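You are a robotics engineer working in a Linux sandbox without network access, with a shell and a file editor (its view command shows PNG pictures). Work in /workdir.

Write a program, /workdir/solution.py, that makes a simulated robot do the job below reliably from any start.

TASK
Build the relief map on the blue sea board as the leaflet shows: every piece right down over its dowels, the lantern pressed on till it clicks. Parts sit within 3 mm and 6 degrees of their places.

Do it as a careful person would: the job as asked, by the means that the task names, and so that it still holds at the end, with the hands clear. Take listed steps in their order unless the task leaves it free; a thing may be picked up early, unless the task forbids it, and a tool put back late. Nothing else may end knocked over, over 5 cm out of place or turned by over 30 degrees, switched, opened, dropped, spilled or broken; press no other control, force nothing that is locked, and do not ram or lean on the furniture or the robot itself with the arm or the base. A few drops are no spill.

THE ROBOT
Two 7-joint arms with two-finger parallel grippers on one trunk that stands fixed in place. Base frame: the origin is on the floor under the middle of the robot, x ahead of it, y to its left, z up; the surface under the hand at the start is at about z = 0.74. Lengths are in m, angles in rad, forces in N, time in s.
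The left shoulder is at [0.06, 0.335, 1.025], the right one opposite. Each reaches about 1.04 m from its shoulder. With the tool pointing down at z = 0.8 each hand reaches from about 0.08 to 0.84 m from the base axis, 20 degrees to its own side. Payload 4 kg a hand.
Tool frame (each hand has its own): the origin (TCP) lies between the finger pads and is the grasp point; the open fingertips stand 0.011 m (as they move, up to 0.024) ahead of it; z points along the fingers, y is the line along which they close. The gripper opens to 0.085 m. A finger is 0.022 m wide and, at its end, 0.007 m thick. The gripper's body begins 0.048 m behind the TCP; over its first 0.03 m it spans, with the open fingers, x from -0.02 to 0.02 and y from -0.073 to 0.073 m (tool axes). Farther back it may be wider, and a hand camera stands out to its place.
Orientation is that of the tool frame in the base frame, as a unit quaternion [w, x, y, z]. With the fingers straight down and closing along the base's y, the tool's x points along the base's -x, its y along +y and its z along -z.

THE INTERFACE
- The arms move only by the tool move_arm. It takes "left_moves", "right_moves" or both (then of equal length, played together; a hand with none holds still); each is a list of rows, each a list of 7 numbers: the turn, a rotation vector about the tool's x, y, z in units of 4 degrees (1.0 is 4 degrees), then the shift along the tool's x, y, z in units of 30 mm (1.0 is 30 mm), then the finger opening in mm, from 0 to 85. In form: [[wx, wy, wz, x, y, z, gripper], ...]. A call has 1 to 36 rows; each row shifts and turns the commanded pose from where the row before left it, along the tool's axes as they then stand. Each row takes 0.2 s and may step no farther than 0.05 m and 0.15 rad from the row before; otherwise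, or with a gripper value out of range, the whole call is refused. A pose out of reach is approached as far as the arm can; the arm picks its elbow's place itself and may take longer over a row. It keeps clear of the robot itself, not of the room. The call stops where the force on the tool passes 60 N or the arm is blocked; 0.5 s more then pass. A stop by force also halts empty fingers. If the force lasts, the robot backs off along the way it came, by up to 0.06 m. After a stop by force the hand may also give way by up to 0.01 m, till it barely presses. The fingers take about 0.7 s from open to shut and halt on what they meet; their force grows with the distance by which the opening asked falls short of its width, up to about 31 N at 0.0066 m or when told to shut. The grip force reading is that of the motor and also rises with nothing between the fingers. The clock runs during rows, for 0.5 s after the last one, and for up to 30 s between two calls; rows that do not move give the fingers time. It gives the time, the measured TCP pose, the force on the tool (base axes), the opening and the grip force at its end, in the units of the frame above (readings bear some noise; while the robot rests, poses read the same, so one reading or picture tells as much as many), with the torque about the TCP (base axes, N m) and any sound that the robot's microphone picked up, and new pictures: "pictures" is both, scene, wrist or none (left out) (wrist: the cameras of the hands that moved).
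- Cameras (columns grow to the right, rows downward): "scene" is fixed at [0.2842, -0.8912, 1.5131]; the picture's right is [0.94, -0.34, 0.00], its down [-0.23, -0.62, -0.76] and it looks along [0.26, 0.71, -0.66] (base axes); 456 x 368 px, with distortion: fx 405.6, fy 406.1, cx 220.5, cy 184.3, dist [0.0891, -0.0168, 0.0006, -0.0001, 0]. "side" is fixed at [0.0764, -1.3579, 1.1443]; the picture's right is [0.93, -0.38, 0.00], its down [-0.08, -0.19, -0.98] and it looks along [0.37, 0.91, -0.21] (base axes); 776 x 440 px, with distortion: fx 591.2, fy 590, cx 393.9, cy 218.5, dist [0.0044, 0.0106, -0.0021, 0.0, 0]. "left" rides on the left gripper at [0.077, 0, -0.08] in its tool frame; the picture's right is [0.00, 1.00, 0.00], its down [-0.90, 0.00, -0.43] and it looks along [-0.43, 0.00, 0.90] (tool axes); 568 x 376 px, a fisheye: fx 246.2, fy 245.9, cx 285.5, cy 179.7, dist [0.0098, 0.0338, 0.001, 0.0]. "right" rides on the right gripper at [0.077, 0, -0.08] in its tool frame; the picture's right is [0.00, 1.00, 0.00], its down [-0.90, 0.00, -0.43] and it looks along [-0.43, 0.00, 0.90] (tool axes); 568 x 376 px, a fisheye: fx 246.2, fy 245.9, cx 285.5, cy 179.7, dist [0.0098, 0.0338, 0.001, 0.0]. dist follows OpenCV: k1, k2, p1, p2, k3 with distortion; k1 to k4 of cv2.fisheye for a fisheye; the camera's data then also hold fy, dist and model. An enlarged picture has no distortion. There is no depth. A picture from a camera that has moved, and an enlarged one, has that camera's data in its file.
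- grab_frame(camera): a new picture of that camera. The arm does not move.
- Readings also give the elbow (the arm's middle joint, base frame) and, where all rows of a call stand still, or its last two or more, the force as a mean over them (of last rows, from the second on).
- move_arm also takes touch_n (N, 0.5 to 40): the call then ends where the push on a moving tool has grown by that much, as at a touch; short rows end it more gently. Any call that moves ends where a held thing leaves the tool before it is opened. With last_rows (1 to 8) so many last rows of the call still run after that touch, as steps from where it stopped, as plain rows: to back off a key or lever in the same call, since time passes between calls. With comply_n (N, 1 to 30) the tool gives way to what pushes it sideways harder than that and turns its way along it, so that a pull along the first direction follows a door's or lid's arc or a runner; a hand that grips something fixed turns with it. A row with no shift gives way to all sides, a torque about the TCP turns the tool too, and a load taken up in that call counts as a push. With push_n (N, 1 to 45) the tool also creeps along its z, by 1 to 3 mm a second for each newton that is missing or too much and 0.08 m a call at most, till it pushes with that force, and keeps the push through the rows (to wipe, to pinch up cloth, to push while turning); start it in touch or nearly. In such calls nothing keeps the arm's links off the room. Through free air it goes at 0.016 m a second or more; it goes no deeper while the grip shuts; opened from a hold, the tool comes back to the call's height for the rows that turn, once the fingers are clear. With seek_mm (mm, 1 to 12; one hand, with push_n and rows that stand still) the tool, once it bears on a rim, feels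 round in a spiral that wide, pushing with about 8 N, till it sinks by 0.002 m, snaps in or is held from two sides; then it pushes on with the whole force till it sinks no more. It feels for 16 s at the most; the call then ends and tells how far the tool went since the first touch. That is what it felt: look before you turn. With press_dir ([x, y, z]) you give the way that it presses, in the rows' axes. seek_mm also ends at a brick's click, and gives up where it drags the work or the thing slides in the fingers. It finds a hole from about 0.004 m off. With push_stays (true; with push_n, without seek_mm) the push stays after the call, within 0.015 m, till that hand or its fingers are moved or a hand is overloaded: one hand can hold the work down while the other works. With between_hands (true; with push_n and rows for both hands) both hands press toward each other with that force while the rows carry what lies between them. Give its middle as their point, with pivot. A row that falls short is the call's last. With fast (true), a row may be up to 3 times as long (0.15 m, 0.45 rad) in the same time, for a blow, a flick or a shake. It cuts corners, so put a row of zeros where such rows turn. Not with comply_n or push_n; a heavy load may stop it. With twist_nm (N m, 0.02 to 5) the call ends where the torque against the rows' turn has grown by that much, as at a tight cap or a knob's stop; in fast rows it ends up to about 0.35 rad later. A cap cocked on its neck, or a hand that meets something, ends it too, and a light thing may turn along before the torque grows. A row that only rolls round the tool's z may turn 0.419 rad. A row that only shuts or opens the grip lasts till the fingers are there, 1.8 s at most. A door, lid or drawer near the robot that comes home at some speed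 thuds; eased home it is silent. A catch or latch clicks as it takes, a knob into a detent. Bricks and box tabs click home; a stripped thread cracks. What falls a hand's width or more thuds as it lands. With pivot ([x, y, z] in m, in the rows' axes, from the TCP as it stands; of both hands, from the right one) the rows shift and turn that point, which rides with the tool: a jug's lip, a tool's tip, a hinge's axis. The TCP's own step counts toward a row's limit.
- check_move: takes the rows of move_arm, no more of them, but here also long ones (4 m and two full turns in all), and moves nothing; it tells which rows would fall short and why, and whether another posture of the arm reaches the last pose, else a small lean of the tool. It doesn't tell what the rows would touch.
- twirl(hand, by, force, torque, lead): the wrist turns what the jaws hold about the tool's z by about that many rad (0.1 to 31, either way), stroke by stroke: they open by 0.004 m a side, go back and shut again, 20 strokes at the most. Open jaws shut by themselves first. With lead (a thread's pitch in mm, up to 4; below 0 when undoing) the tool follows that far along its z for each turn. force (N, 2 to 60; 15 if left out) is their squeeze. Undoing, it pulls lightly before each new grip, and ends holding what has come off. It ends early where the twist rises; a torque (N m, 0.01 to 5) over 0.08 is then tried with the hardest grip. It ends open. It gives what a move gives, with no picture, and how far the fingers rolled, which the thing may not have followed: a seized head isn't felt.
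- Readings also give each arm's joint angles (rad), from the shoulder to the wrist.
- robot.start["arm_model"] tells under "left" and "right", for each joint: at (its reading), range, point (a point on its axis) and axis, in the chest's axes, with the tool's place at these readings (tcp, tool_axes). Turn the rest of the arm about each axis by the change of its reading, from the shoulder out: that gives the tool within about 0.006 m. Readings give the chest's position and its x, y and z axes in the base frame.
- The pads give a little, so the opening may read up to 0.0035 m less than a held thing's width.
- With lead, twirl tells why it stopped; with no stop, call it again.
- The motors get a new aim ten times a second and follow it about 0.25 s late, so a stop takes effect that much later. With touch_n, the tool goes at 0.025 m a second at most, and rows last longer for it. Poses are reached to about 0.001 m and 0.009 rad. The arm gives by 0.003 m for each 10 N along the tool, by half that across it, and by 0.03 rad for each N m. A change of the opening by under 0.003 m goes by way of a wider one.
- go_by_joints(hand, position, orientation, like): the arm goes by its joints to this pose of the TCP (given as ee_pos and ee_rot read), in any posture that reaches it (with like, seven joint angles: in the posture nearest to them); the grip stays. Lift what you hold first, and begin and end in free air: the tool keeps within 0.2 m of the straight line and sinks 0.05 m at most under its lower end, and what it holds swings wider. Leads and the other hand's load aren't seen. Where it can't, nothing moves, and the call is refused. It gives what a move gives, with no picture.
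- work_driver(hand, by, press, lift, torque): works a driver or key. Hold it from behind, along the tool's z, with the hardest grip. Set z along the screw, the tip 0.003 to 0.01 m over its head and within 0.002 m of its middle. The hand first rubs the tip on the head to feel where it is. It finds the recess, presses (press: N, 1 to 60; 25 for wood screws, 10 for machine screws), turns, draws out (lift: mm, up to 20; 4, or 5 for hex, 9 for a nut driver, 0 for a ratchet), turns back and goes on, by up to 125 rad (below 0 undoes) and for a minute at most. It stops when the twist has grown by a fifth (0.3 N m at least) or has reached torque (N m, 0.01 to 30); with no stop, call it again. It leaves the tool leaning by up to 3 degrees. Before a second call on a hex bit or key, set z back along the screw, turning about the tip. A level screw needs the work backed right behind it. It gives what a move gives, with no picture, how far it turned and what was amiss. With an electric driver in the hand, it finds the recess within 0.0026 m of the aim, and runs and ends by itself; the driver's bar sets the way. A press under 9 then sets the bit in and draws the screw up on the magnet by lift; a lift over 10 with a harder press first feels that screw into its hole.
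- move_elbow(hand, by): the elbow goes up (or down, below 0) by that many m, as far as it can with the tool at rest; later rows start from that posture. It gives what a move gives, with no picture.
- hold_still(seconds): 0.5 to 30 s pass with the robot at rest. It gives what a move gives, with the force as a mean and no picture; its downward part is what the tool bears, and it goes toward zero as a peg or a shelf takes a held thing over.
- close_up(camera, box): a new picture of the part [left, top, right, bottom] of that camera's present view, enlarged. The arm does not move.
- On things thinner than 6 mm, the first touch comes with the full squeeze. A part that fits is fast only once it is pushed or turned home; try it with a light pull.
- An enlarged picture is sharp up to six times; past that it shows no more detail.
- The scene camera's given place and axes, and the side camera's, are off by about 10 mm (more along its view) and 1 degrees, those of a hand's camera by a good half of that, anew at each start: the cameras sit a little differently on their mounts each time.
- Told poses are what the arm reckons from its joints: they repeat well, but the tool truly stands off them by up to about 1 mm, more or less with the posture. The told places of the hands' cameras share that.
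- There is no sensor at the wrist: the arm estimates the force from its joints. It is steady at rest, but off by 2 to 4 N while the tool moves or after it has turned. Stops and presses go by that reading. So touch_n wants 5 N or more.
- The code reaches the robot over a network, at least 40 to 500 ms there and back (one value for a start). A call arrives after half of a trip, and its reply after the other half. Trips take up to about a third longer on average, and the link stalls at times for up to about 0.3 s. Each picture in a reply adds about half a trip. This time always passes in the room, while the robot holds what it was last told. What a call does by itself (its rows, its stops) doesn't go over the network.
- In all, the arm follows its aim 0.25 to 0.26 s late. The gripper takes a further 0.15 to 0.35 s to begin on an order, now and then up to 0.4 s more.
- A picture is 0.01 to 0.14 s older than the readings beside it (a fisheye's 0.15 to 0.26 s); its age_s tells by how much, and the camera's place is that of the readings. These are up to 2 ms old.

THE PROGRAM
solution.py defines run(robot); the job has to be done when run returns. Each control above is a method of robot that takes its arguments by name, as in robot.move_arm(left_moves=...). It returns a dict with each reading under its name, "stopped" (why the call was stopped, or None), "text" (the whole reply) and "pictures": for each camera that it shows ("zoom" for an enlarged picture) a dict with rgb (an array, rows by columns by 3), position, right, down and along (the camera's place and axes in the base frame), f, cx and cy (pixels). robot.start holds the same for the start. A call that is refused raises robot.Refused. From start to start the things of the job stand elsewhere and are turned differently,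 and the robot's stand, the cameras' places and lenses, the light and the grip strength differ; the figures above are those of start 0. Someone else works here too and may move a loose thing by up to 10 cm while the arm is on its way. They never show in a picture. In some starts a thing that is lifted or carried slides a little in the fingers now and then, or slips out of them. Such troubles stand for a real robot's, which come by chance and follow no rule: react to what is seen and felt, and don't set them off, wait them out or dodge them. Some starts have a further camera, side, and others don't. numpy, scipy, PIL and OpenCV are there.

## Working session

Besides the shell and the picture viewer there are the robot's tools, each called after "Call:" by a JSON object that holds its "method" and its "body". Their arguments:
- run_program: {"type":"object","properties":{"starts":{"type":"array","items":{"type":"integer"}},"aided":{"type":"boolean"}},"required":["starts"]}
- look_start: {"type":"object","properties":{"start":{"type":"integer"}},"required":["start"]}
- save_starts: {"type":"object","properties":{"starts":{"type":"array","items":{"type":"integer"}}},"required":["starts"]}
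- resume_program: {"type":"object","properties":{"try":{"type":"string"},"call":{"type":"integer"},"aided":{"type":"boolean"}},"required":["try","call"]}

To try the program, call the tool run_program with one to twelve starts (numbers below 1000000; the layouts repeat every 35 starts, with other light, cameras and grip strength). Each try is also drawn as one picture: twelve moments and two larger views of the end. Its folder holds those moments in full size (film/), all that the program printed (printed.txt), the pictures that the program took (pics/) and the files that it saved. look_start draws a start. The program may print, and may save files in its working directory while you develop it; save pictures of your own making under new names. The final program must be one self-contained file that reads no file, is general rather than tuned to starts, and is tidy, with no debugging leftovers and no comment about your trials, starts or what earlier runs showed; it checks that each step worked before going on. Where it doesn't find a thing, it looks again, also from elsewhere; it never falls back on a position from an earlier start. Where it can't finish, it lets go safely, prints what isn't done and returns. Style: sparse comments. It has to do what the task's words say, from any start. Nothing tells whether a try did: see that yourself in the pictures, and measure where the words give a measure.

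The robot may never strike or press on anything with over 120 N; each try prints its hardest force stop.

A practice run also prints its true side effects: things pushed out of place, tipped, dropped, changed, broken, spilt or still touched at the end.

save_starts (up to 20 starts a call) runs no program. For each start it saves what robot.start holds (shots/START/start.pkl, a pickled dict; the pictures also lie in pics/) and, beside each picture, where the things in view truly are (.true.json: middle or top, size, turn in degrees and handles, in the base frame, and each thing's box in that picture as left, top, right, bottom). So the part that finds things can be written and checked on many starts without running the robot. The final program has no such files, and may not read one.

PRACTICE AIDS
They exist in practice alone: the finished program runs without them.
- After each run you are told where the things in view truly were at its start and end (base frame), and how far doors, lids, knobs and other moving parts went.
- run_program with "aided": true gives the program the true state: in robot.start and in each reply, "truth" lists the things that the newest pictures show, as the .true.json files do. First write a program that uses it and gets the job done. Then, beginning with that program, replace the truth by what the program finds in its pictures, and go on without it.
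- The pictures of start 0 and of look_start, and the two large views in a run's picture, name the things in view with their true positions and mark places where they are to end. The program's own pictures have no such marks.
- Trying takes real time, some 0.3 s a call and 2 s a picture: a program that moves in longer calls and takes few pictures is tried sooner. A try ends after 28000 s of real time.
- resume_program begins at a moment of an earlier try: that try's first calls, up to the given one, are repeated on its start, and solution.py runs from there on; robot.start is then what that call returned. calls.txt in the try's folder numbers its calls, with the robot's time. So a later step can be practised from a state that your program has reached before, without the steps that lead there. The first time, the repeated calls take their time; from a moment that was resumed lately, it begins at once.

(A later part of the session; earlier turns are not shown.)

```bash
cd /workdir; sed -n 1010,1560p solution.py
```

```text
TIPPINGS = np.array([hand_axes(0, lean, roll) for lean, roll in grid(np.arange(-70, 76, 5), np.arange(-60, 61, 10)) * DEG
                     if np.cos(lean) * np.cos(roll) > 0.25])


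def pinches(part):
    """(cost, grasp) for the ways in which the pads get a hold on a part, however it lies."""
    kind, main = part.kind, part.kind.body.bulk[0]
    points = apply(part.pose, np.concatenate([solid.skin(3) for solid in kind.body.bulk]))
    core, axis = apply(part.pose, (main.low + main.high) / 2), part.pose[:3, :3] @ kind.axis
    reach = min(0.36 * kind.body.size @ abs(kind.axis), 0.06)
    for turn, lean, roll in grid(np.arange(24) * 15 * DEG, LEANS, np.arange(-2, 3) * 15 * DEG):
        axes = hand_axes(np.arctan2(axis[1], axis[0]) + turn, lean, roll)
        endwise = abs(axes[:, 1] @ axis)
        for station in [0] if endwise > 0.96 else spread(-reach, reach, max(reach / 4, 5 * MM)) if endwise < 0.3 else []:
            tips = core + station * axis + SINKS[:, None] * UP + 5 * MM * axes[:, 2]
            near = points[abs((points - tips[3]) @ axes[:, 0]) < PAD + 9 * MM]
            x, y, z = np.moveaxis((near - tips[:, None]) @ axes, 2, 0)
            between = (abs(x) < PAD) & (z < 8 * MM)
            inset = np.minimum(np.minimum(PAD - abs(x), -z), z + 30 * MM)
            ends = [np.where(between, side * y, -1).max(1, initial=-1) for side in (-1, 1)]
            touches = [between & (side * y > end[:, None] - 0.7 * MM) & (inset > 0) for side, end in zip((-1, 1), ends)]
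            hold = np.min([(inset * touch).max(1, initial=0) for touch in touches], 0)
            for k in np.flatnonzero((hold > MM) & (ends[0] + ends[1] < 76 * MM)):
                width = ends[0][k] + ends[1][k]
                spans = [[np.percentile(c[k, touch[k]], [0, 100]) for touch in touches] for c in (x, z)]
                skew = np.hypot(*(max(a[0] - b[1], b[0] - a[1], 0) for a, b in spans)) / max(width, MM)
                if skew < 0.5 and width > 8 * MM:
                    origin = tips[k] + axes @ [0, (ends[1][k] - ends[0][k]) / 2, -fingertip(width)]
                    cost = 4 * max(1 - hold[k] / (7 * MM), 0) ** 2 + (skew / 0.25) ** 2 + (station / 0.045) ** 2
                    cost += roll ** 2 + 0.3 * lean ** 2 + 8 * min(endwise, 0.3) ** 2
                    yield cost, Grasp(turn, lean, inv(part.pose) @ frame(origin, axes), width)


def landings(kind, grasp):
    """(cost, pose) at which a held part can be let go over the origin: to come upright if it can, or else to lie flat."""
    held, body = inv(grasp.tool), kind.body
    up = held[:3, 2]
    tippings = np.r_[TIPPINGS, [hand_axes(0, np.arctan2(up[0], -up[2]), np.arctan2(up[1], norm(up[::2])))]]
    ups = tippings[:, 2]
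    heights = apply(held, body.skin[::1 + len(body.skin) // 200]) @ ups.T
    hand = np.r_[finger_boxes(grasp.width + 14 * MM), HOUSING]
    under = (hand[None] * (ups * [1, 0, 1] - abs(ups) * [0, 1, 0])[:, None, None]).min(2).sum(2)
    spare = np.repeat([TIP_HEIGHT, 10 * MM], [len(hand) - len(HOUSING), len(HOUSING)])
    bottom = np.minimum(heights.min(0), (under - spare).min(1))
    tilt = np.arccos(np.clip(ups @ held[:3, 2], -1, 1))
    fall, middle = heights.min(0) - bottom, ups @ apply(held, body.middle) - heights.min(0)
    costs = np.where(tilt < kind.steady, 2 * (tilt / kind.steady) ** 2, 12 + (middle - middle.min()) / (2 * MM))
    costs += fall / ((3 if kind.round else 7) * MM) + 1.5 * (1 + ups[:, 2]) ** 2 + 99 * (ups[:, 2] > -0.25)
    for k in dict.fromkeys([costs.argmin(), (costs + 9 * ups[:, 2]).argmin(), (costs + 30 * ups[:, 2]).argmin()]):
        pose = frame((0, 0, -bottom[k]), tippings[k]) @ held
        yield costs[k], shifted(pose, -apply(pose, body.middle) * [1, 1, 0])


def toppled(kind, pose):
    """Where a part that is let go at this pose comes to rest upright, if it does."""
    if tilt_of(pose) >= kind.steady:
        return pose
    skin = apply(pose, kind.body.skin)
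    foot = skin[skin[:, 2].argmin()]
    rest = frame(foot) @ twist(np.r_[0, 0, 0, unit(np.cross(pose[:3, 2], UP)) * tilt_of(pose)]) @ frame(-foot) @ pose
    return level((*rest[:2, 3], 0), yaw_of(rest))


def way_out(kind, put):
    """The pose to which the open hand draws back, out from under a part that tips over."""
    return shifted(put.tool @ frame(-(0.04 + 0.7 * kind.body.size[0] * np.sin(tilt_of(put.pose)) * kind.flat) * UP), 5 * MM * UP)


def set_downs(bench, arm, part, grasp):
    """(cost, stance) for setting a held part down on the table, best first."""
    kind, clutter, found = part.kind, bench.clutter(part), []
    for cost, pose in landings(kind, grasp):
        upright = tilt_of(pose) < kind.steady
        outline = np.concatenate([apply(p, kind.body.skin) for p in (pose, toppled(kind, pose))])
        if not upright:
            outline = np.r_[outline[::4], spread(0, 0.12, 0.01)[:, None] * (pose[:3, :3] @ kind.axis)]
        for spot in free_spots(bench, clutter, outline, np.arange(16) * np.pi / 8, part.middle):
            put = stance(arm, grasp, spot @ pose, clutter, 0.03, [(14 * MM, 0)])
            if put and arm.slack(way_out(kind, put)) > 0 and clutter.room(way_out(kind, put), put.opening) > 5 * MM:
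                homeward = unit((arm.shoulder - spot[:3, 3])[:2]) @ (put.pose[:3, :3] @ kind.axis)[:2]
                awkward = 0 if upright else 4 * abs(homeward - 0.75) + 3 * (norm(spot[:3, 3] - part.middle) < 0.04)
                far = min(norm(spot[:2, 3] - handy) for handy in HANDY)
                found.append((cost + put.cost + awkward + 10 * far + 2 * norm(spot[:3, 3] - part.middle), put))
        if found:
            break
    return sorted(found, key=lambda entry: entry[0])


def rescues(bench, arms, part):
    """(cost, pick, put) for taking a part however it lies and setting it down better, best first."""
    kind, clutter, things = part.kind, bench.clutter(part), bench.things(part)
    own, found, tried = Clutter(apply(part.pose, kind.body.skin), -1), [], []
    ranked = [(cost + next(landings(kind, grasp))[0], cost, grasp) for cost, grasp in pinches(part)]
    for estimate, cost, grasp in sorted(ranked, key=lambda entry: entry[0]):
        if found and (estimate + 1 > min(plan[0] for plan in found) or len(found) > 5) or len(tried) > 60:
            break
        for arm in arms if clutter.room(part.pose @ grasp.tool, grasp.width + 7 * MM) > 1.5 * MM else ():
            pick = stance(arm, grasp, part.pose, clutter, 0.03, TAKING + [(7 * MM, 3)])
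            if not pick or tried.count((arm, grasp.turn, grasp.lean)) > 1 or own.room(pick.tool, pick.opening) < 1.5 * MM:
                continue
            tips = grid(spread(-PAD, PAD, PAD), np.array([-1, 1]) * (pick.opening / 2 + 4 * MM), [fingertip(grasp.width)])
            tips = apply(pick.tool, tips) - 1.5 * MM * UP
            if any(body.contains(apply(inv(pose), tips)).any() for body, pose in things) or not takeable(clutter, pick):
                continue
            tried.append((arm, grasp.turn, grasp.lean))
            found += [(cost + pick.cost + price, pick, put) for price, put in set_downs(bench, arm, part, grasp)[:1]
                      if carriable(bench, part, pick, put, 0.02)]
    return sorted(found, key=lambda plan: plan[0])


def runs(bench, part):
    """(cost, path) for the level ways along which a part can slide to more room, guided by what it brushes."""
    body, things, points = part.kind.body, bench.things(part), bench.points(part)
    core = apply(part.pose, body.skin - 2 * MM * np.sign(body.skin - body.middle))
    points = points[points[:, 2] > core[:, 2].min() + 3 * MM]
    walls = cKDTree(points[:, :2])

    def jams(shift):
        return (body.contains(apply(inv(shifted(part.pose, shift + 3 * MM * UP)), points)).any()
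                or any(other.contains(apply(inv(pose), core + shift + MM * UP)).any() for other, pose in things))

    for way in circle(yaw_of(bench.board) + np.arange(8) * np.pi / 4):
        asides = np.array([0, 3, -3, 6, -6, 9, -9])[:, None] * MM * np.cross(UP, way)
        path = np.array(list(itertools.takewhile(
            lambda shift: bench.on_table(core + shift, 0.03).all() and not all(map(jams, shift + asides)),
            spread(0.01, 0.28, 0.01)[:, None] * way)))
        if len(path) > 2:
            room = walls.query((part.middle + path)[:, :2])[0] - min(body.size[:2]) / 2
            costs = (norm(path, axis=1) + 30 * np.maximum(14 * MM - room, 0))[2:]
            yield costs.min(), np.r_[[0 * UP], path[:3 + costs.argmin()]]


def shoves(bench, arms, part):
    """(cost, arm, tool pose, shift, on top) for sliding a part out of a tight place with the shut fingers."""
    skin, clutter = apply(part.pose, part.kind.body.skin), bench.clutter(part)
    hull = apply(part.pose, part.kind.body.bulk[0].skin(2))
    top = np.r_[hull.mean(0)[:2], hull[norm((hull - hull.mean(0))[:, :2], axis=1) < 14 * MM, 2].max() + MM]
    for price, path in runs(bench, part):
        way, options = unit(path[-1]), []
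        rear = np.r_[part.middle[:2], skin[:, 2].min() + 4 * MM] + ((skin - part.middle) @ way).min() * way
        spots = [(abs(behind - 0.018), rear - behind * way, False) for behind in (0.011, 0.016, 0.025)] + [(0.15, top, True)]
        holds = grid(np.arange(-3, 4) * 3 * MM, np.arctan2(way[1], way[0]) + np.arange(4) * np.pi / 2, LEANS[1:7])
        for (cost, spot, on_top), (aside, yaw, lean) in itertools.product(spots, holds):
            tool = frame(spot + aside * np.cross(UP, way), hand_axes(yaw, lean)) @ frame(-fingertip(0) * UP)
            tool = shifted(tool, (spot[2] - lowest(finger_boxes(0), tool).min()) * UP)
            slacks = [min(arm.slack(shifted(tool, shift)) for shift in (0.03 * UP, path[-1])) for arm in arms]
            if max(slacks) > 0 and Clutter(skin, -1).room(tool, 0) > (0.3 if on_top else 2) * MM:
                room = min(clutter.room(shifted(tool, shift), 0) for shift in np.r_[path, [0.015 * UP, 0.03 * UP]])
                cost += 3 * abs(aside) + 0.03 * abs(lean) + 0.1 * max(1 - room / (6 * MM), 0)
                options += [(cost, arms[np.argmax(slacks)], tool, on_top)] if room > MM else []
        if options:
            cost, arm, tool, on_top = min(options, key=lambda option: option[0])
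            yield 10 * (price + cost), arm, tool, path[-1], on_top


# ---------------------------------------------------------------- finding things

ON_TABLE = [5 * MM, 5 * MM, 0.3 * MM, 1e-3, 1e-3, 0.1]
ASKEW = [3 * MM, 3 * MM, 0.5 * MM, 0.01, 0.01, 0.05]


def plan_view(view, bounds, height, cell, blockers=()):
    """The picture laid onto a level plane: the cells' places, their colours, and which of them can be seen."""
    coarse = grid(*(np.arange(low, high, 6 * cell) for low, high in bounds.T), [height])
    sight = unit(coarse - view.eye)
    seen = view.inside(view.project(coarse)) & (sight[:, 2] < -0.5) & (sight @ view.pose[:3, 2] > 0.5)
    covered = seen.copy()
    covered[seen] = view.covered(coarse[seen], blockers)
    shape = len(np.unique(coarse[:, 0])), -1
    seen = seen.reshape(shape) & (cv2.dilate(covered.reshape(shape).astype(np.uint8), np.ones((3, 3))) == 0)
    spans = [np.flatnonzero(seen.any(axis)) if seen.any() else [0] for axis in (1, 0)]
    ticks = [low + (np.arange(6 * span[0], 6 * span[-1] + 6) - 2.5) * cell for low, span in zip(bounds[0], spans)]
    places = grid(*ticks, [height]).reshape(len(ticks[0]), -1, 3)
    seen = seen[spans[0][0]:spans[0][-1] + 1, spans[1][0]:spans[1][-1] + 1].repeat(6, 0).repeat(6, 1)
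    pixels = view.project(places)
    return places, view.sample(pixels), seen & view.inside(pixels)


def tint_of(colours):
    red, green, blue = np.moveaxis(np.log(colours + 4), -1, 0)
    return np.stack([red - green, blue - green, green], -1)


def name_tints(tint):
    distances = [(((tint - np.float32(known)) / np.float32([0.12, 0.14, 0.4])) ** 2).sum(-1) for known in TINTS.values()]
    return np.array(list(TINTS))[np.argmin(distances, 0)]


def against_surroundings(values, plain, size):
    """The values less the median of the plain ones within a square of this size round each."""
    step = max(size // 17, 1)
    coarse = np.clip(128 + 250 * np.where(plain, values, 0), 0, 255).astype(np.uint8)[::step, ::step]
    return values - (cv2.resize(cv2.medianBlur(np.ascontiguousarray(coarse), 17), values.shape[::-1]) - 128.0) / 250


def blobs(mask, close=1):
    mask = cv2.morphologyEx(mask.astype(np.uint8), cv2.MORPH_OPEN, np.ones((2, 2), np.uint8))
    mask = cv2.morphologyEx(mask, cv2.MORPH_CLOSE, cv2.getStructuringElement(cv2.MORPH_ELLIPSE, (close, close)))
    _, labels, stats, _ = cv2.connectedComponentsWithStats(mask)
    return [np.nonzero(labels == k) for k in np.argsort(-stats[1:, 4])[:40] + 1 if stats[k, 4] >= 8]


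def extent(points):
    """Middle, length and heading of the least rectangle round the points."""
    middle, size, angle = cv2.minAreaRect((points[:, :2] / MM).astype(np.float32))
    return np.r_[np.array(middle) * MM, points[0, 2]], max(size) * MM, (angle + 90 * (size[1] > size[0])) * DEG


def sight_board(view, height, blockers=lambda pose: ()):
    """The board's match at the largest patch of blue, if there is a good one."""
    places, colours, seen = plan_view(view, np.array([[0.2, -0.7], [1.05, 0.7]]), height, 3 * MM)
    blue = np.log((colours[..., 2] + 4) / (colours[..., 0] + 4))
    found = blobs(seen & (blue > min(np.percentile(blue[seen], 30), 0) + 0.65), 3) if seen.any() else []
    if not found or len(found[0][0]) < 500:
        return None
    middle, _, heading = extent(places[found[0]])
    poses = [level(middle, heading + turn) for turn in (0, np.pi)]
    best = max((fit([view], BOARD, pose, [0.02] * 3 + [0.03, 0.03, 0.1], np.array([16, 8, 5, 3, 2, 1]) * MM, blockers(pose))
                for pose in poses), key=lambda match: match.share)
    return best if best.share > 0.7 and best.count > 150 else None


def calibrate(sightings):
    """The board's pose and each camera's true seat, from (arm, told camera pose, board in the camera frame)."""
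    arms = list(dict.fromkeys(arm for arm, _, _ in sightings))
    first = sightings[0][1] @ sightings[0][2]

    def unpack(x):
        return level(first[:3, 3] + x[:3], yaw_of(first) + x[3]), dict(zip(arms, map(twist, x[4:].reshape(-1, 6))))

    def misses(x):
        board, mounts = unpack(x)
        views = [untwist(inv(board) @ told @ mounts[arm] @ seen) for arm, told, seen in sightings]
        seats = x[4:].reshape(-1, 6) / np.repeat([0.006, 0.012], 3)
        return np.r_[np.array(views) / np.repeat([0.4 * MM, 0.002], 3), seats].ravel()

    result = least_squares(misses, np.zeros(4 + 6 * len(arms)), loss="soft_l1", f_scale=2, x_scale=1e-3)
    return (*unpack(result.x), np.sqrt(np.mean(result.fun ** 2)))


def scan(view, body, poses, radius):
    """Each pose shifted level to where its edges suit the picture best, as (score, pose), best first."""
    shifts = grid(*[spread(-radius, radius, max(1.5 * MM, radius / 12))] * 2, [0])
    found = []
    for pose in poses:
< truncated lines 246-310 >
...to date with a view. Gives those seen, and the patches that nothing explains."""
    seen, doubted = [], []
    loose = [part for part in bench.parts if not part.placed]
    for part in loose:
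        if not part.lost and view.inside(view.project(part.middle), -40):
            others = bench.things(part)
            play = ASKEW if part.fallen else ON_TABLE
            match = fit([view], part.kind.body, part.pose, play, np.array([2.5, 1.2, 0.8]) * MM, others, frame(part.middle))
            in_full = view.inside(view.project(apply(part.pose, part.kind.body.skin))).mean() > 0.6
            if match.shows(part.kind, known=part.fallen or part.kind is TOWER):
                seen.append(part)
                part.pose = match.pose if in_full else part.pose
            elif in_full and match.count > 30 and match.share < (0.65 if part.kind.flat and not part.fallen else 0.45):
                doubted.append(part)

    def unexplained(patch):
        beside = patch[1] + grid(*[(-7 * MM, 0, 7 * MM)] * 2, [-9 * MM])
        there = [(p.kind.body, p.pose) for p in loose if not p.lost and p not in doubted]
        return not hidden(beside, view.eye, there).any()

    left = sorted(patches(view, bench), key=lambda patch: (patch[0] == "shade", -patch[2]))
    for patch in filter(unexplained, left):
        away = {p: 0.13 if p.lost else norm(p.middle - patch[1]) for p in loose
                if p not in seen and not p.fallen and patch[0] in p.kind.tints}
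        tried = {}
        for part in sorted(away, key=lambda p: away[p] - 0.1 * (p in doubted)):
            if away[part] < 0.16 and part.kind not in tried:
                tried[part.kind] = part, identify(view, bench, part.kind, patch)
        good = [(part, match) for part, match in tried.values() if match and match.shows(part.kind)]
        if good:
            part, match = max(good, key=lambda entry: entry[1].share)
            if all(norm(match.pose[:2, 3] - other.pose[:2, 3]) > 0.015 for other in seen):
                part.pose, part.lost = match.pose, False
                seen.append(part)
                doubted = [p for p in doubted if p is not part]
    for part in doubted:
        part.lost = True
    return seen, list(filter(unexplained, left))


def sight_load(view, kind, guess):
    """Where a held part is: near the guess if that suits the picture, or else as it has slid between the pads."""
    firm = fit([view], kind.body, guess, [0.7 * MM, 0.7 * MM, 0.1 * MM, 7e-4, 7e-4, 0.01], np.array([1.5, 1, 0.6]) * MM)
    if firm.share > 0.93:
        return firm
    matches = []
    for x, z in grid(*[(-5 * MM, 0, 5 * MM)] * 2):
        start = shifted(guess, view.tool[:3, :3] @ [x, 0, z])
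        rough = fit([view], kind.body, start, [4 * MM, MM, 4 * MM, 0.003, 0.1, 0.01], np.array([5, 3, 1.5]) * MM, pivot=view.tool)
        matches.append(fit([view], kind.body, rough.pose, [MM, MM, MM, 0.01, 0.03, 0.02], np.array([1, 0.6]) * MM, pivot=view.tool))
    slid = max(matches, key=lambda match: match.share * min(match.count / max(firm.count, 1), 1))
    return slid if slid.share > firm.share + (0.2 if kind.round else 0.1) else firm


def sight_pinched(view, kind, guess):
    """Where a part is that may have turned any way as the pads closed on it."""
    play, reaches = [3 * MM, 1.5 * MM, 3 * MM, 0.12, 0.12, 0.12], np.array([5, 3, 1.5, 0.8]) * MM
    pads = view.tool @ frame(15 * MM * UP)
    turns = 0.25 * np.r_[np.zeros((1, 3)), np.eye(3), -np.eye(3)]
    starts = [pads @ twist(np.r_[0, 0, 0, turn]) @ inv(pads) @ guess for turn in turns]
    matches = [fit([view], kind.body, start, play, reaches, pivot=pads) for start in starts]
    best = max(matches, key=lambda match: match.share + 0.08 * (match is matches[0]))
    return best if best.share > 0.7 and best.count >= 20 else Match(guess, 0.0, 0)


def viewpoints(bench, arms, point, distance, slant=0.0, wind=None, lean=None, unlike=()):
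    """(arm, tool pose) for looking at a point, best first: slant off the plumb line, and unlike the views so far."""
    found = []
    for arm, yaw, tip, gaze in itertools.product(arms, np.arange(16) * np.pi / 8, LEANS[1:-1], np.array([0, 10, 20]) * DEG):
        axes = hand_axes(yaw, tip)
        tool = frame(point - axes @ (arm.camera[:3, 3] + distance * np.array([-np.sin(gaze), 0, np.cos(gaze)])), axes)
        if arm.slack(tool) > 0.012:
            turn = arm.wind(tool)[0] - (arm.wind(arm.pose)[0] if wind is None else wind)
            cost = 2 * abs(abs(tip - gaze) - slant) if lean is None else 2 * abs(tip - lean)
            cost += 2.5 * abs(gaze - 10 * DEG) + (0.12 if wind is None else 1) * abs(turn) + norm(tool[:3, 3] - arm.pose[:3, 3])
            sight = unit(apply(tool, arm.camera[:3, 3]) - point)
            cost += sum(5 * max(0, 0.7 - norm(sight - unit(view.eye - point))) for view in unlike)
            found.append((cost, arm, tool))
    points, hand = bench.points(), np.r_[finger_boxes(WIDE_OPEN), HOUSING]
    for _, arm, tool in sorted(found, key=lambda entry: entry[0]):
        blocked = hidden(point[None], (tool @ arm.camera)[:3, 3], [(LEAFLET, pose) for pose in bench.leaflets])[0]
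        if not blocked and gap(hand, tool, points) > 0.025:
            yield arm, tool


# ---------------------------------------------------------------- finding a fallen part

ANYHOW = [4 * MM, 4 * MM, 4 * MM, 0.15, 0.15, 0.15]
WOOD = ("sand", "brown", "walnut", "amber")


def stains(view, bench, part):
    """Pixel masks: where the part's colour shows though nothing known has it, where the part may be, and its colour at all."""
    def cover(pose, points, margin, ring=False):
        return view.cover(apply(pose, points), margin * MM, ring)

    kind, tints, scale = part.kind, set(part.kind.tints), view.lens["f"] / (view.eye[2] - bench.table)
    table = view.cover(grid(*(spread(a, b, 0.03) for a, b in bench.bounds.T), [bench.table]))
    sea, board = cover(bench.board, SEA.rim[0], -1.5), cover(bench.board, SEA.skin(), 1.5)
    hand = np.any([cover(view.tool, grid(*box.T), 1) for box in view.boxes], 0)
    taken = ~table & ~board | hand | np.any([cover(pose, LEAFLET.skin, 5) for pose in bench.leaflets], 0)
    others = [(p, cover(p.pose, p.kind.body.skin, 2)) for p in bench.parts if p is not part and not p.lost]
    ground = (sea | ~board) & ~np.any([taken] + [there for _, there in others], 0)
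    tint = tint_of(cv2.GaussianBlur(view.image, (0, 0), 1))
    tint -= np.median((tint - sea[..., None] * TINTS["blue"])[ground | ~ground.any()], 0)
    names = name_tints(tint)
    own, plain = np.isin(names, kind.tints), ~board & np.isin(names, ["table", "shade"])
    bare = (names == "blue") | plain & ("white" not in tints)
    if kind.warmth:
        warmth = cv2.GaussianBlur(tint[..., 0] - tint[..., 1], (0, 0), 0.8 * MM * scale)
        likeness = against_surroundings(warmth, plain & ~taken, int(0.12 * scale)) / kind.warmth
        own = np.isin(names, GREYS) & (sea | ~board & (abs(likeness - 1.5) < 1))
        bare &= (names == "blue") | (abs(likeness) < 0.25)
    if tints & set(WOOD):
        taken |= board & ~sea | cover(bench.board, SEA.prints[0][0], 1)
        taken |= np.any([cover(bench.board, dowel.skin(), 1.5) for dowel in BOARD.solids[1:]], 0)
    for other, there in others:
        alike = np.isin(names, other.kind.tints if other.kind is SNOW else other.kind.looks)
        if other.kind.flat:
            top = cover(other.pose, other.kind.body.bulk[0].rim[0] + other.kind.body.high * UP, -1, ring=True)
            bare |= there & alike & (other.kind.tints[0] not in kind.looks)
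            alike |= ~top & ~np.isin(names, ["red", "fir", "white", "table"]) & other.placed
        own &= ~(there & alike)
    grit = np.ones((1 + int((4 if kind.warmth else 2) * MM * scale),) * 2)
    return cv2.morphologyEx((own & ~taken).astype(np.uint8), cv2.MORPH_OPEN, grit), ~bare | hand, np.isin(names, kind.looks)


def suspects(view, bench, part, near):
    """Places where the part may lie, likeliest first."""
    lens, found = view.lens, []
    for rows, columns in blobs(stains(view, bench, part)[0], 9):
        sight = view.pose[:3, :3] @ [(columns.mean() - lens["cx"]) / lens["f"], (rows.mean() - lens["cy"]) / lens["f"], 1]
        line = view.eye + sight * (bench.table + np.arange(12, 90, 6)[:, None] * MM - view.eye[2]) / sight[2]
        point = line[2 + hidden(line[:-2], view.eye, bench.things(part, loose=False)).argmin()]
        area = len(rows) * view.pixel_size(point) ** 2 / np.prod(np.sort(part.kind.body.size)[1:])
        if 0.08 < area < 2.5:
            found.append((abs(np.log(area / 0.7)) + 10 * norm((point - near)[:2]), point))
    return [point for _, point in sorted(found, key=lambda entry: entry[0])]


def centred(views, bench, part, point):
    """The point, moved to where the sight lines through the stains near it meet."""
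    normal, pull = 0.03 * np.eye(3), 0.03 * point
    for view in views:
        ways = [unit(hunch - view.eye) for hunch in suspects(view, bench, part, point)]
        for way in [way for way in ways if norm(np.cross(way, point - view.eye)) < 0.045][:1]:
            across = np.eye(3) - np.outer(way, way)
            normal, pull = normal + across, pull + across @ view.eye
    return np.linalg.solve(normal, pull)


def tumble(views, bench, part, point, chains=32):
    """Poses near the point in which the part fills its stains in all the views, best first."""
    body, clues, rng = part.kind.body, [], np.random.default_rng(0)
    skin = (body.skin - body.middle)[rng.permutation(len(body.skin))[:120]]
    ways = circle(np.arange(12) * np.pi / 6)[:, :2].T
    for view in views:
        own, possible, _ = stains(view, bench, part)
        size, middle = view.pixel_size(point), view.project(point)
        found = [np.c_[columns, rows] for rows, columns in blobs(own, 1 + 2 * int(2 * MM / size))]
        found = [b for b in found if norm(b.mean(0) - middle) * size < body.radius + 0.01]
        found = [b for b in found if len(b) > 0.2 * len(found[0])]
        if found:
            outside = np.minimum(cv2.distanceTransform((~possible).astype(np.uint8), cv2.DIST_L2, 3) * size, 8 * MM)
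            clues.append((view, size, outside, np.percentile(np.concatenate(found) @ ways, 99.5, axis=0)))
    if len(clues) < 2:
        return []

    def misfit(middles, turns):
        points = middles[:, None] + skin @ turns.as_matrix().transpose(0, 2, 1)
        local = apply(inv(bench.board), points)
        ground = np.where((abs(local[..., :2]) < SEA.high[:2]).all(-1), 0, -BOARD_THICKNESS)
        cost = 3 * np.maximum(ground - local[..., 2], 0).mean(1)
        for view, size, outside, reach in clues:
            pixels = view.project(points)
            cost += 3 * view.sample(pixels, outside).mean(1) + size * np.maximum(reach - (pixels @ ways).max(1), 0).mean(1)
        return cost

    middles, turns, brood = np.tile(point, (chains, 1)), Rotation.random(chains, rng), 24
    strides = np.r_[[0.015] * 3, [min(0.04 / np.delete(body.size, axis).max(), 1.5) for axis in range(3)]]
    for scale in np.geomspace(1, 0.04, 36):
        steps = rng.normal(size=(chains, brood, 6)) * scale * rng.random((chains, brood, 1)) * (np.arange(brood) > 0)[:, None]
        steps = steps.reshape(-1, 6) * strides
        middles = middles.repeat(brood, 0) + steps[:, :3]
        turns = turns[np.arange(chains).repeat(brood)] * Rotation.from_rotvec(steps[:, 3:])
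        costs = misfit(middles, turns).reshape(chains, brood)
        best = costs.argmin(1) + brood * np.arange(chains)
        middles, turns = middles[best], turns[best]
    return [frame(middles[k], turns[int(k)].as_matrix()) @ frame(-body.middle) for k in np.argsort(costs.min(1))]


def at_rest(view, bench, kind, point):
    """Poses near the point, flat on the table, the board or a layer, whose edges suit the view; best first."""
    body, found = kind.body, []
    inward = (SEA.high - abs(apply(inv(bench.board), point)))[:2].min()
    floors = [bench.table] * int(inward < 0.02) + [bench.board[2, 3]] * int(inward > -0.02)
    tops = [apply(p.pose, p.kind.body.skin) for p in bench.parts if p.placed and p.kind.flat]
    floors += sorted({round(top[:, 2].max(), 3) for top in tops if norm((top - point)[:, :2], axis=1).min() < 0.015})[-2:]
    for floor, quarter in itertools.product(floors, range(3 if kind.round else 4)):
        rest = twist([0, 0, 0, quarter * np.pi / 2, 0, 0]) @ frame(-body.middle)
        height = floor - apply(rest, body.skin)[:, 2].min()
        middle = point + (point - view.eye) * (height - point[2]) / (point[2] - view.eye[2])
        turns = [0] if kind.round and quarter != 1 else spread(0, 2 * np.pi, min(0.005 / body.radius, 0.2))[:-1]
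        found += scan(view, body, [level(middle, turn) @ rest for turn in turns], 0.012 + 0.4 * body.radius)[:3]
    return [pose for _, pose in sorted(found, key=lambda entry: -entry[0])]


def sight_fallen(views, bench, part, point, hunches=()):
    """The best match of the part near the point, however it lies."""
    kind, others = part.kind, bench.things(part)
    body = kind.body if kind.round else Body(kind.body.bulk)
    core = body.skin - 2 * MM * np.sign(body.skin - body.middle)
    coloured = [(view, stains(view, bench, part)[2].astype(np.float32)) for view in views]

    def tinted(pose):
        points = apply(pose, core[body.bulk[0].contains(core)][::2])
        seen = [view.sample(view.project(points)[None], mask)[0, ~view.covered(points, others)] for view, mask in coloured]
        return np.concatenate(seen + [[0]]).mean()

    def alone(view, pose, play):
        return fit([view], body, pose, play, np.array([1.5, 0.8, 0.5]) * MM, others, frame(apply(pose, body.middle)))

    def settle(pose):
        pose = fit(views, body, pose, ANYHOW, np.array([5, 3, 1.5, 1]) * MM, others, frame(apply(pose, body.middle))).pose
        matches = [alone(view, pose, [MM] * 3 + [0.005] * 3) for view in views]
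        count = sum(match.count for match in matches)
        return Match(pose, sum(match.share * match.count for match in matches) / max(count, 1) * min(tinted(pose) / 0.4, 1), count)

    def flipped(pose, axis):
        return pose @ frame(body.middle * UP) @ twist(np.r_[0, 0, 0, np.pi * axis]) @ frame(-body.middle * UP)

    def merit(match):
        points = apply(match.pose, core)
        buried = [solid.contains(apply(inv(pose), points)) for solid, pose in [(SEA, bench.board)] + others[1:]]
        return match.share * match.count / (match.count + 30) - np.any(buried + [points[:, 2] < bench.table - MM], 0).mean()

    poses = tumble(views, bench, part, point)[:14]
    poses += [frame(apply(pose, body.middle) - body.middle) for pose in poses[:3] if kind.round]
    poses += at_rest(views[0], bench, kind, point)[:6] + list(hunches)
    best = max(map(settle, poses), key=merit, default=Match(np.eye(4), 0.0, 0))
    for _ in range(2):
        best = max([best, settle(best.pose)] + [settle(flipped(best.pose, axis)) for axis in np.eye(3)], key=merit)
```

```bash
cd /workdir; sed -n 1560,1860p solution.py
```

```text
        best = max([best, settle(best.pose)] + [settle(flipped(best.pose, axis)) for axis in np.eye(3)], key=merit)
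    if kind.flat:  # its two faces differ by little
        faces = [best, settle(flipped(best.pose, np.eye(3)[0]))]
        best = min(faces, key=lambda face: sum(alone(view, face.pose, [2 * MM] * 3 + [0.05] * 3).miss for view in views))
    return best


def grounded(bench, part, pose):
    """A sighted pose, put right by how things rest: nearly level is level, and what touches nothing else is on the table."""
    body, face = part.kind.body, np.sign(pose[2, 2])
    skin, middle = apply(pose, body.skin), frame(apply(pose, body.middle))
    free = cKDTree(bench.points(part)).query(skin)[0].min() > 7 * MM and skin[:, 2].min() < bench.table + 8 * MM
    tilt = np.arccos(min(abs(pose[2, 2]), 1))
    if tilt < (9 if free else 6 if part.kind.round else 2.5) * DEG:
        pose = middle @ twist(np.r_[0, 0, 0, unit(np.cross(face * pose[:3, 2], UP)) * tilt]) @ inv(middle) @ pose
    height = apply(pose, body.skin)[:, 2].min() - bench.table
    return shifted(pose, -height * UP) if free or height < 3 * MM else pose


# ---------------------------------------------------------------- the job

IN_VIEW = [1 * MM, 1 * MM, 0.2 * MM, 0.001, 0.001, 0.004]
CLOSE = np.array([3, 1.5, 0.8]) * MM
ATTEMPTS = 24


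def around(point, size):
    return point + grid(*[(-size, 0, size)] * 2, [0])


def facing_like(kind, pose, other):
    """The pose, turned as near to the other as the part's symmetry allows."""
    turn = yaw_of(inv(pose) @ other)
    return pose @ level((0, 0, 0), turn if kind.round else turn - wrap(turn * kind.symmetry) / kind.symmetry)


def sits(kind, pose, goal, depth):
    off = untwist(inv(facing_like(kind, goal, pose)) @ pose)
    return norm(off[:2]) < 2.5 * MM and abs(off[2]) < depth and norm(off[3:]) < 5 * DEG


def pegs(kind, spot):
    """The tips of what the part goes over, in the frame of its place."""
    tips = np.array([(0, 0, 6.5)]) * MM if kind is LANTERN else apply(inv(spot), np.array(DOWELS)[:, :3] * MM)
    return tips[kind.body.contains(tips * [1, 1, 0] + MM * UP)]


def downward(arm):
    return [float(v) for v in -arm.pose[2, :3]]


class Job:
    def __init__(self, robot):
        self.robot = robot
        self.arms = [Arm(robot, name) for name in HANDS]
        self.bench = None
        self.done = {}  # the part in each place of the leaflet's list
        self.failures = 0  # at the present place
        self.rng = np.random.default_rng(0)

    # -- moving about

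    def park(self, arm):
        if norm(arm.pose[:3, 3] - arm.rest[:3, 3]) > 0.02:
            try:
                self.travel(arm, arm.rest, alone=False)
            except Setback:
                self.untangle(arm)

    def travel(self, arm, goal, alone=True):
        if alone:
            self.park(next(other for other in self.arms if other is not arm))
        for again in (True, False):
            stations = route(arm, arm.pose, goal, self.bench, max(arm.width, arm.opening), arm.load, arm.held)
            if stations is None and not again:
                raise Setback("there is no clear way")
            stopped = arm.go(*stations) if stations else "fell short"
            if stopped and arm.load:
                arm.grip(0)
            self.check_load(arm)
            if not stopped:
                return
            if stopped != "fell short" or not again:
                raise Setback(f"the {arm.name} arm was stopped on its way")
            self.untangle(arm)

    def untangle(self, arm):
        """Draws the hand up and back, then takes the arm to rest in its usual posture."""
        high = shifted(arm.pose, max(1.0 - arm.pose[2, 3], 0) * UP)
        arm.go(*climb(arm, arm.pose, 0.06)[1:], drawn_in(arm, shifted(high, (min(0.55 - high[0, 3], 0), 0, 0))))
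        self.check_load(arm)
        arm.unwind()
        self.check_load(arm)

    def check_load(self, arm):
        if arm.load and arm.width < min(arm.gripped - 6 * MM, 8 * MM):
            part, arm.load = arm.load, None
            part.pose, part.lost, part.fallen = arm.pose @ arm.held, True, True
            arm.go(*climb(arm, arm.pose, 0.05)[1:])
            raise Setback(f"the {part.kind.name} slipped out")

    def look_at(self, point, distance, arms=None, size=0.25, **wishes):
        """A view of the place from the best viewpoint that can be reached; without a size, the whole fisheye view."""
        for arm, tool in itertools.islice(viewpoints(self.bench, arms or self.arms, point, distance, **wishes), 0, 20, 4):
            arm.opening = WIDE_OPEN
            with contextlib.suppress(Setback):
                self.travel(arm, tool)
                return arm, arm.look(around(point, size) if size else None)
        raise Setback("there is no viewpoint within reach")

    # -- finding things

    def first_views(self):
        def fixed(pictures):
            return [View(pictures[name], camera_pose(pictures[name])) for name in ("scene", "side") if name in pictures]

        pictures = self.robot.start["pictures"]
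        yield from [arm.view(pictures[arm.name], arm.width) for arm in self.arms] + fixed(pictures)
        for arm in self.arms:
            arm.unwind()
        yield from fixed(self.robot.grab_frame(camera="scene")["pictures"])
        for arm, aside in itertools.product(self.arms, (0.2, 0.0)):
            arm.go(frame((0.42, aside * arm.side, 1.05), hand_axes(np.pi, 20 * DEG)))
            yield arm.look()
            arm.go(arm.rest)

    def find_board(self):
        for view in self.first_views():
            match = sight_board(view, BOARD_HEIGHT)
            if match:
                self.bench = Bench(level((*match.pose[:2, 3], BOARD_HEIGHT), yaw_of(match.pose)))
                return
        raise Setback("the board is not to be seen")

    def survey(self):
        """Seats each hand's camera by the board, then finds the leaflet and the parts."""
        bench, sightings, leaflets = self.bench, [], []
        for arm in self.arms:
            arm.unwind()
        for arm in self.arms:
            before = len(sightings)
            for wind, lean in ((0.6, 0), (2.0, 10), (4.6, 10), (3.2, 30), (1.3, 0), (3.9, 20), (2.6, 20), (5.2, 0)):
                if len(sightings) < before + 4:
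                    _, view = self.look_at(bench.board[:3, 3], 0.27, [arm], 0.17, wind=wind, lean=lean * DEG)
                    match = sight_board(view, bench.board[2, 3])
                    sightings += [(arm, view.told, inv(view.pose) @ match.pose)] if match else []
            if len(sightings) < before + 3:
                raise Setback(f"the {arm.name} hand's camera does not see the board well")
            board, mounts, miss = calibrate(sightings)
            if miss > 3:
                raise Setback("the views of the board disagree")
            bench.set_board(board)
            for other, mount in mounts.items():
                other.mount = mount
            for wind, enough in ((3.2, 0.68), (2.4, 0.6)):
                if not leaflets or leaflets[0].share < enough:
                    _, view = self.look_at(apply(board, np.array([0, 0.13, 0.03])), 0.32, [arm], None, wind=wind, lean=50 * DEG)
                    leaflets = sorted(leaflets + [sight_leaflet(view, board)], key=lambda match: -match.share)
                    bench.leaflets = [leaflets[0].pose] if leaflets[0].share > 0.55 else bench.leaflets
            for spot in bench.spots(arm.side):
                self.inspect(spot, 0.42, [arm])
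        for part in bench.parts:
            if part.lost:
                self.seek(part, 20 * DEG)

    def check_board(self):
        """Makes sure that the board is where it was, or else finds it again."""
        bench = self.bench
        for distance, size, slant in ((0.3, 0.18, 0), (0.38, 0.3, 15), (0.34, 0.2, 30), (0.45, None, 0)):
            _, view = self.look_at(bench.board[:3, 3], distance, size=size, slant=slant * DEG)
            match = fit([view], BOARD, bench.board, IN_VIEW, CLOSE, bench.things()[1:])
            if match.share < 0.7:
                match = sight_board(view, bench.board[2, 3], lambda pose: [
                    (p.kind.body, pose @ inv(bench.board) @ p.pose) for p in bench.parts if p.placed])
            if match:
                if norm(match.pose[:2, 3] - bench.board[:2, 3]) > 1.5 * MM or abs(yaw_of(inv(bench.board) @ match.pose)) > 0.01:
                    bench.move_board(match.pose)
                return
        raise Setback("the board is not to be seen")

    def inspect(self, point, distance, arms=None, size=0.25, **wishes):
        """Looks over a stretch of the table, and closer at whatever there could be a missing part."""
        arm, view = self.look_at(point, distance, arms, size, **wishes)
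        riddles, tried = refresh(view, self.bench)[1], []
        for tint, middle, length, _ in riddles:
            missing = [p.kind for p in self.bench.parts if p.lost and not p.fallen]
            wanted = any(tint in kind.tints and 14 * MM < length < 2.5 * kind.body.radius + 0.02 for kind in missing)
            if wanted and len(tried) < 3 and all(norm(middle - other) > 0.04 for other in tried):
                tried.append(middle)
                refresh(arm.look(around(middle, 0.03 + 0.6 * length)), self.bench)
        return view

    def examine(self, part, point):
        """Looks from two sides at a place where a missing part may lie."""
        kind, bench, views = part.kind, self.bench, []
        for slant in (15, 35):
            wishes = dict(size=kind.body.radius + 0.04, slant=slant * DEG, unlike=views)
            views.append(self.look_at(point, 0.18 + kind.body.radius, **wishes)[1])
            point = centred(views, bench, part, point)
        places = [bench.board @ spot for i, (other, spot) in enumerate(LEAFLET_ORDER) if other is kind and i not in self.done]
        match = sight_fallen(views, bench, part, point, [pose for pose in places if norm(pose[:3, 3] - point) < 0.1])
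        if match.share > 0.62 and match.count >= 40:
            part.pose, part.lost = grounded(bench, part, match.pose), False
            part.fallen = tilt_of(part.pose) > DEG or part.pose[2, 3] > bench.table + MM

    def seek(self, part, slant=0.0):
        """Looks for a missing part: first where it was, then all over the table."""
        bench, tried = self.bench, []
        places = [(spot, 0.36, 0.25) for spot in bench.spots(1) + bench.spots(-1) + [bench.board[:3, 3]]]
        if part.pose is not None:
            last = np.r_[part.middle[:2], bench.table + 0.02]
            places = [(last, 0.3, 0.17)] + sorted(places, key=lambda entry: norm(entry[0] - last))
        for point, distance, size in places:
            with contextlib.suppress(Setback):
                view = self.inspect(point, distance, size=size, slant=slant)
                hunches = suspects(view, bench, part, point if part.pose is None else part.middle)[:3] if part.lost else []
                for hunch in hunches + ([point] if part.fallen and distance < 0.33 else []):
                    if part.lost and all(norm((hunch - other)[:2]) > 0.025 for other in tried):
                        tried.append(hunch)
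                        self.examine(part, hunch)
            if not part.lost:
                return

    # -- handling

    def approach(self, arm, part, tool, opening):
        """Brings the hand over a pose at the part and looks again. Gives that pose, moved as the part has."""
        kind, before = part.kind, part.pose
        arm.opening = opening
        self.travel(arm, lead_in(arm, tool)[0])
        view = arm.look(np.r_[apply(part.pose, kind.body.skin), around(part.middle, 0.04)])
        if part not in refresh(view, self.bench)[0]:
            part.lost = True
            raise Setback(f"the {kind.name} is not where it was")
        part.pose = facing_like(kind, part.pose, before)
        moved = untwist(inv(before) @ part.pose)
        if norm(moved[:3]) > 12 * MM or norm(moved[3:]) > 10 * DEG:
            raise Setback(f"the {kind.name} has been moved")
        return part.pose @ inv(before) @ tool

    def take(self, part, pick):
        arm, kind = pick.arm, part.kind
        tool = self.approach(arm, part, pick.tool, pick.opening)
        if self.bench.clutter(part).room(tool, pick.opening) < 0.5 * MM:
            raise Setback(f"there is no room round the {kind.name}")
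        hover, near = lead_in(arm, tool)
        arm.play(arm.between(arm.pose, near, 0.01) + arm.between(near, tool, 4 * MM) + [tool], touch_n=9)
        reached = norm(arm.pose[:3, 3] - tool[:3, 3]) < 3.5 * MM
        if reached:
            arm.grip(0)
        least = max(pick.grasp.width - (8 if part.fallen else 5) * MM, 6 * MM)
        if not (reached and least < arm.width < pick.grasp.width + 3 * MM):
            arm.grip(pick.opening)
            arm.go(near, hover, step=0.015)
            part.lost = True
            raise Setback(f"the grip missed the {kind.name}")
        arm.load, arm.held, arm.gripped = part, inv(arm.pose) @ tool @ inv(pick.grasp.tool), arm.width
        if part.fallen:
            self.hoist(arm, pick.opening)

    def hoist(self, arm, opening):
        """Lifts a part from where it fell, and sets it back if the board comes along."""
        part, bench, start = arm.load, self.bench, arm.pose
        arm.go(shifted(start, 0.028 * UP), step=4 * MM)
        self.check_load(arm)
        view = self.sight_hold(arm, around(start[:3, 3], 0.07))[0]
        board = fit([view], BOARD, bench.board, IN_VIEW, CLOSE, bench.things(part)[1:] + [(part.kind.body, arm.pose @ arm.held)])
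        if board.share < 0.35 and board.count > 40:
            arm.go(start, step=4 * MM, touch_n=9)
            part.lost = True
            self.release(arm, opening)
            raise Setback("the board has moved")

    def release(self, arm, opening, *stations):
        arm.grip(opening)
        arm.load = None
        arm.go(*stations, *lead_in(arm, (stations or [arm.pose])[-1])[::-1], step=0.015)

    def drag(self, part, arm, tool, shift):
        tool = self.approach(arm, part, tool, 0.04)
        arm.grip(0)
        arm.go(shifted(tool, 0.02 * UP), shifted(tool, 4 * MM * UP), step=0.015, rest=1)
        arm.go(shifted(tool, -3 * MM * UP), step=1 * MM, touch_n=5)
        start = arm.pose
        arm.play([start] * 3 + arm.between(start, shifted(start, shift), 6 * MM), push_n=8, press_dir=downward(arm))
        part.pose, part.lost = shifted(part.pose, (arm.pose - start)[:3, 3] * [1, 1, 0]), True
        self.release(arm, 0)

    def shove(self, part, arm, tool, shift):
        self.approach(arm, part, tool, 0.04)
        arm.grip(0)
        part.lost = part.fallen = True
        if not arm.go(lead_in(arm, tool)[1], tool, step=5 * MM, touch_n=7):
            arm.go(shifted(tool, shift + 8 * MM * unit(shift)), step=5 * MM, touch_n=10)
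            part.pose = shifted(part.pose, (arm.pose - tool)[:3, 3] * [1, 1, 0])
        self.release(arm, 0, shifted(arm.pose, -6 * MM * unit(shift)))

    def sight_hold(self, arm, beside=np.zeros((0, 3))):
        """Looks how the load sits in the hand. Gives the view."""
        part, guess = arm.load, arm.pose @ arm.held
        view = arm.look(np.r_[apply(guess, part.kind.body.skin), beside])
```

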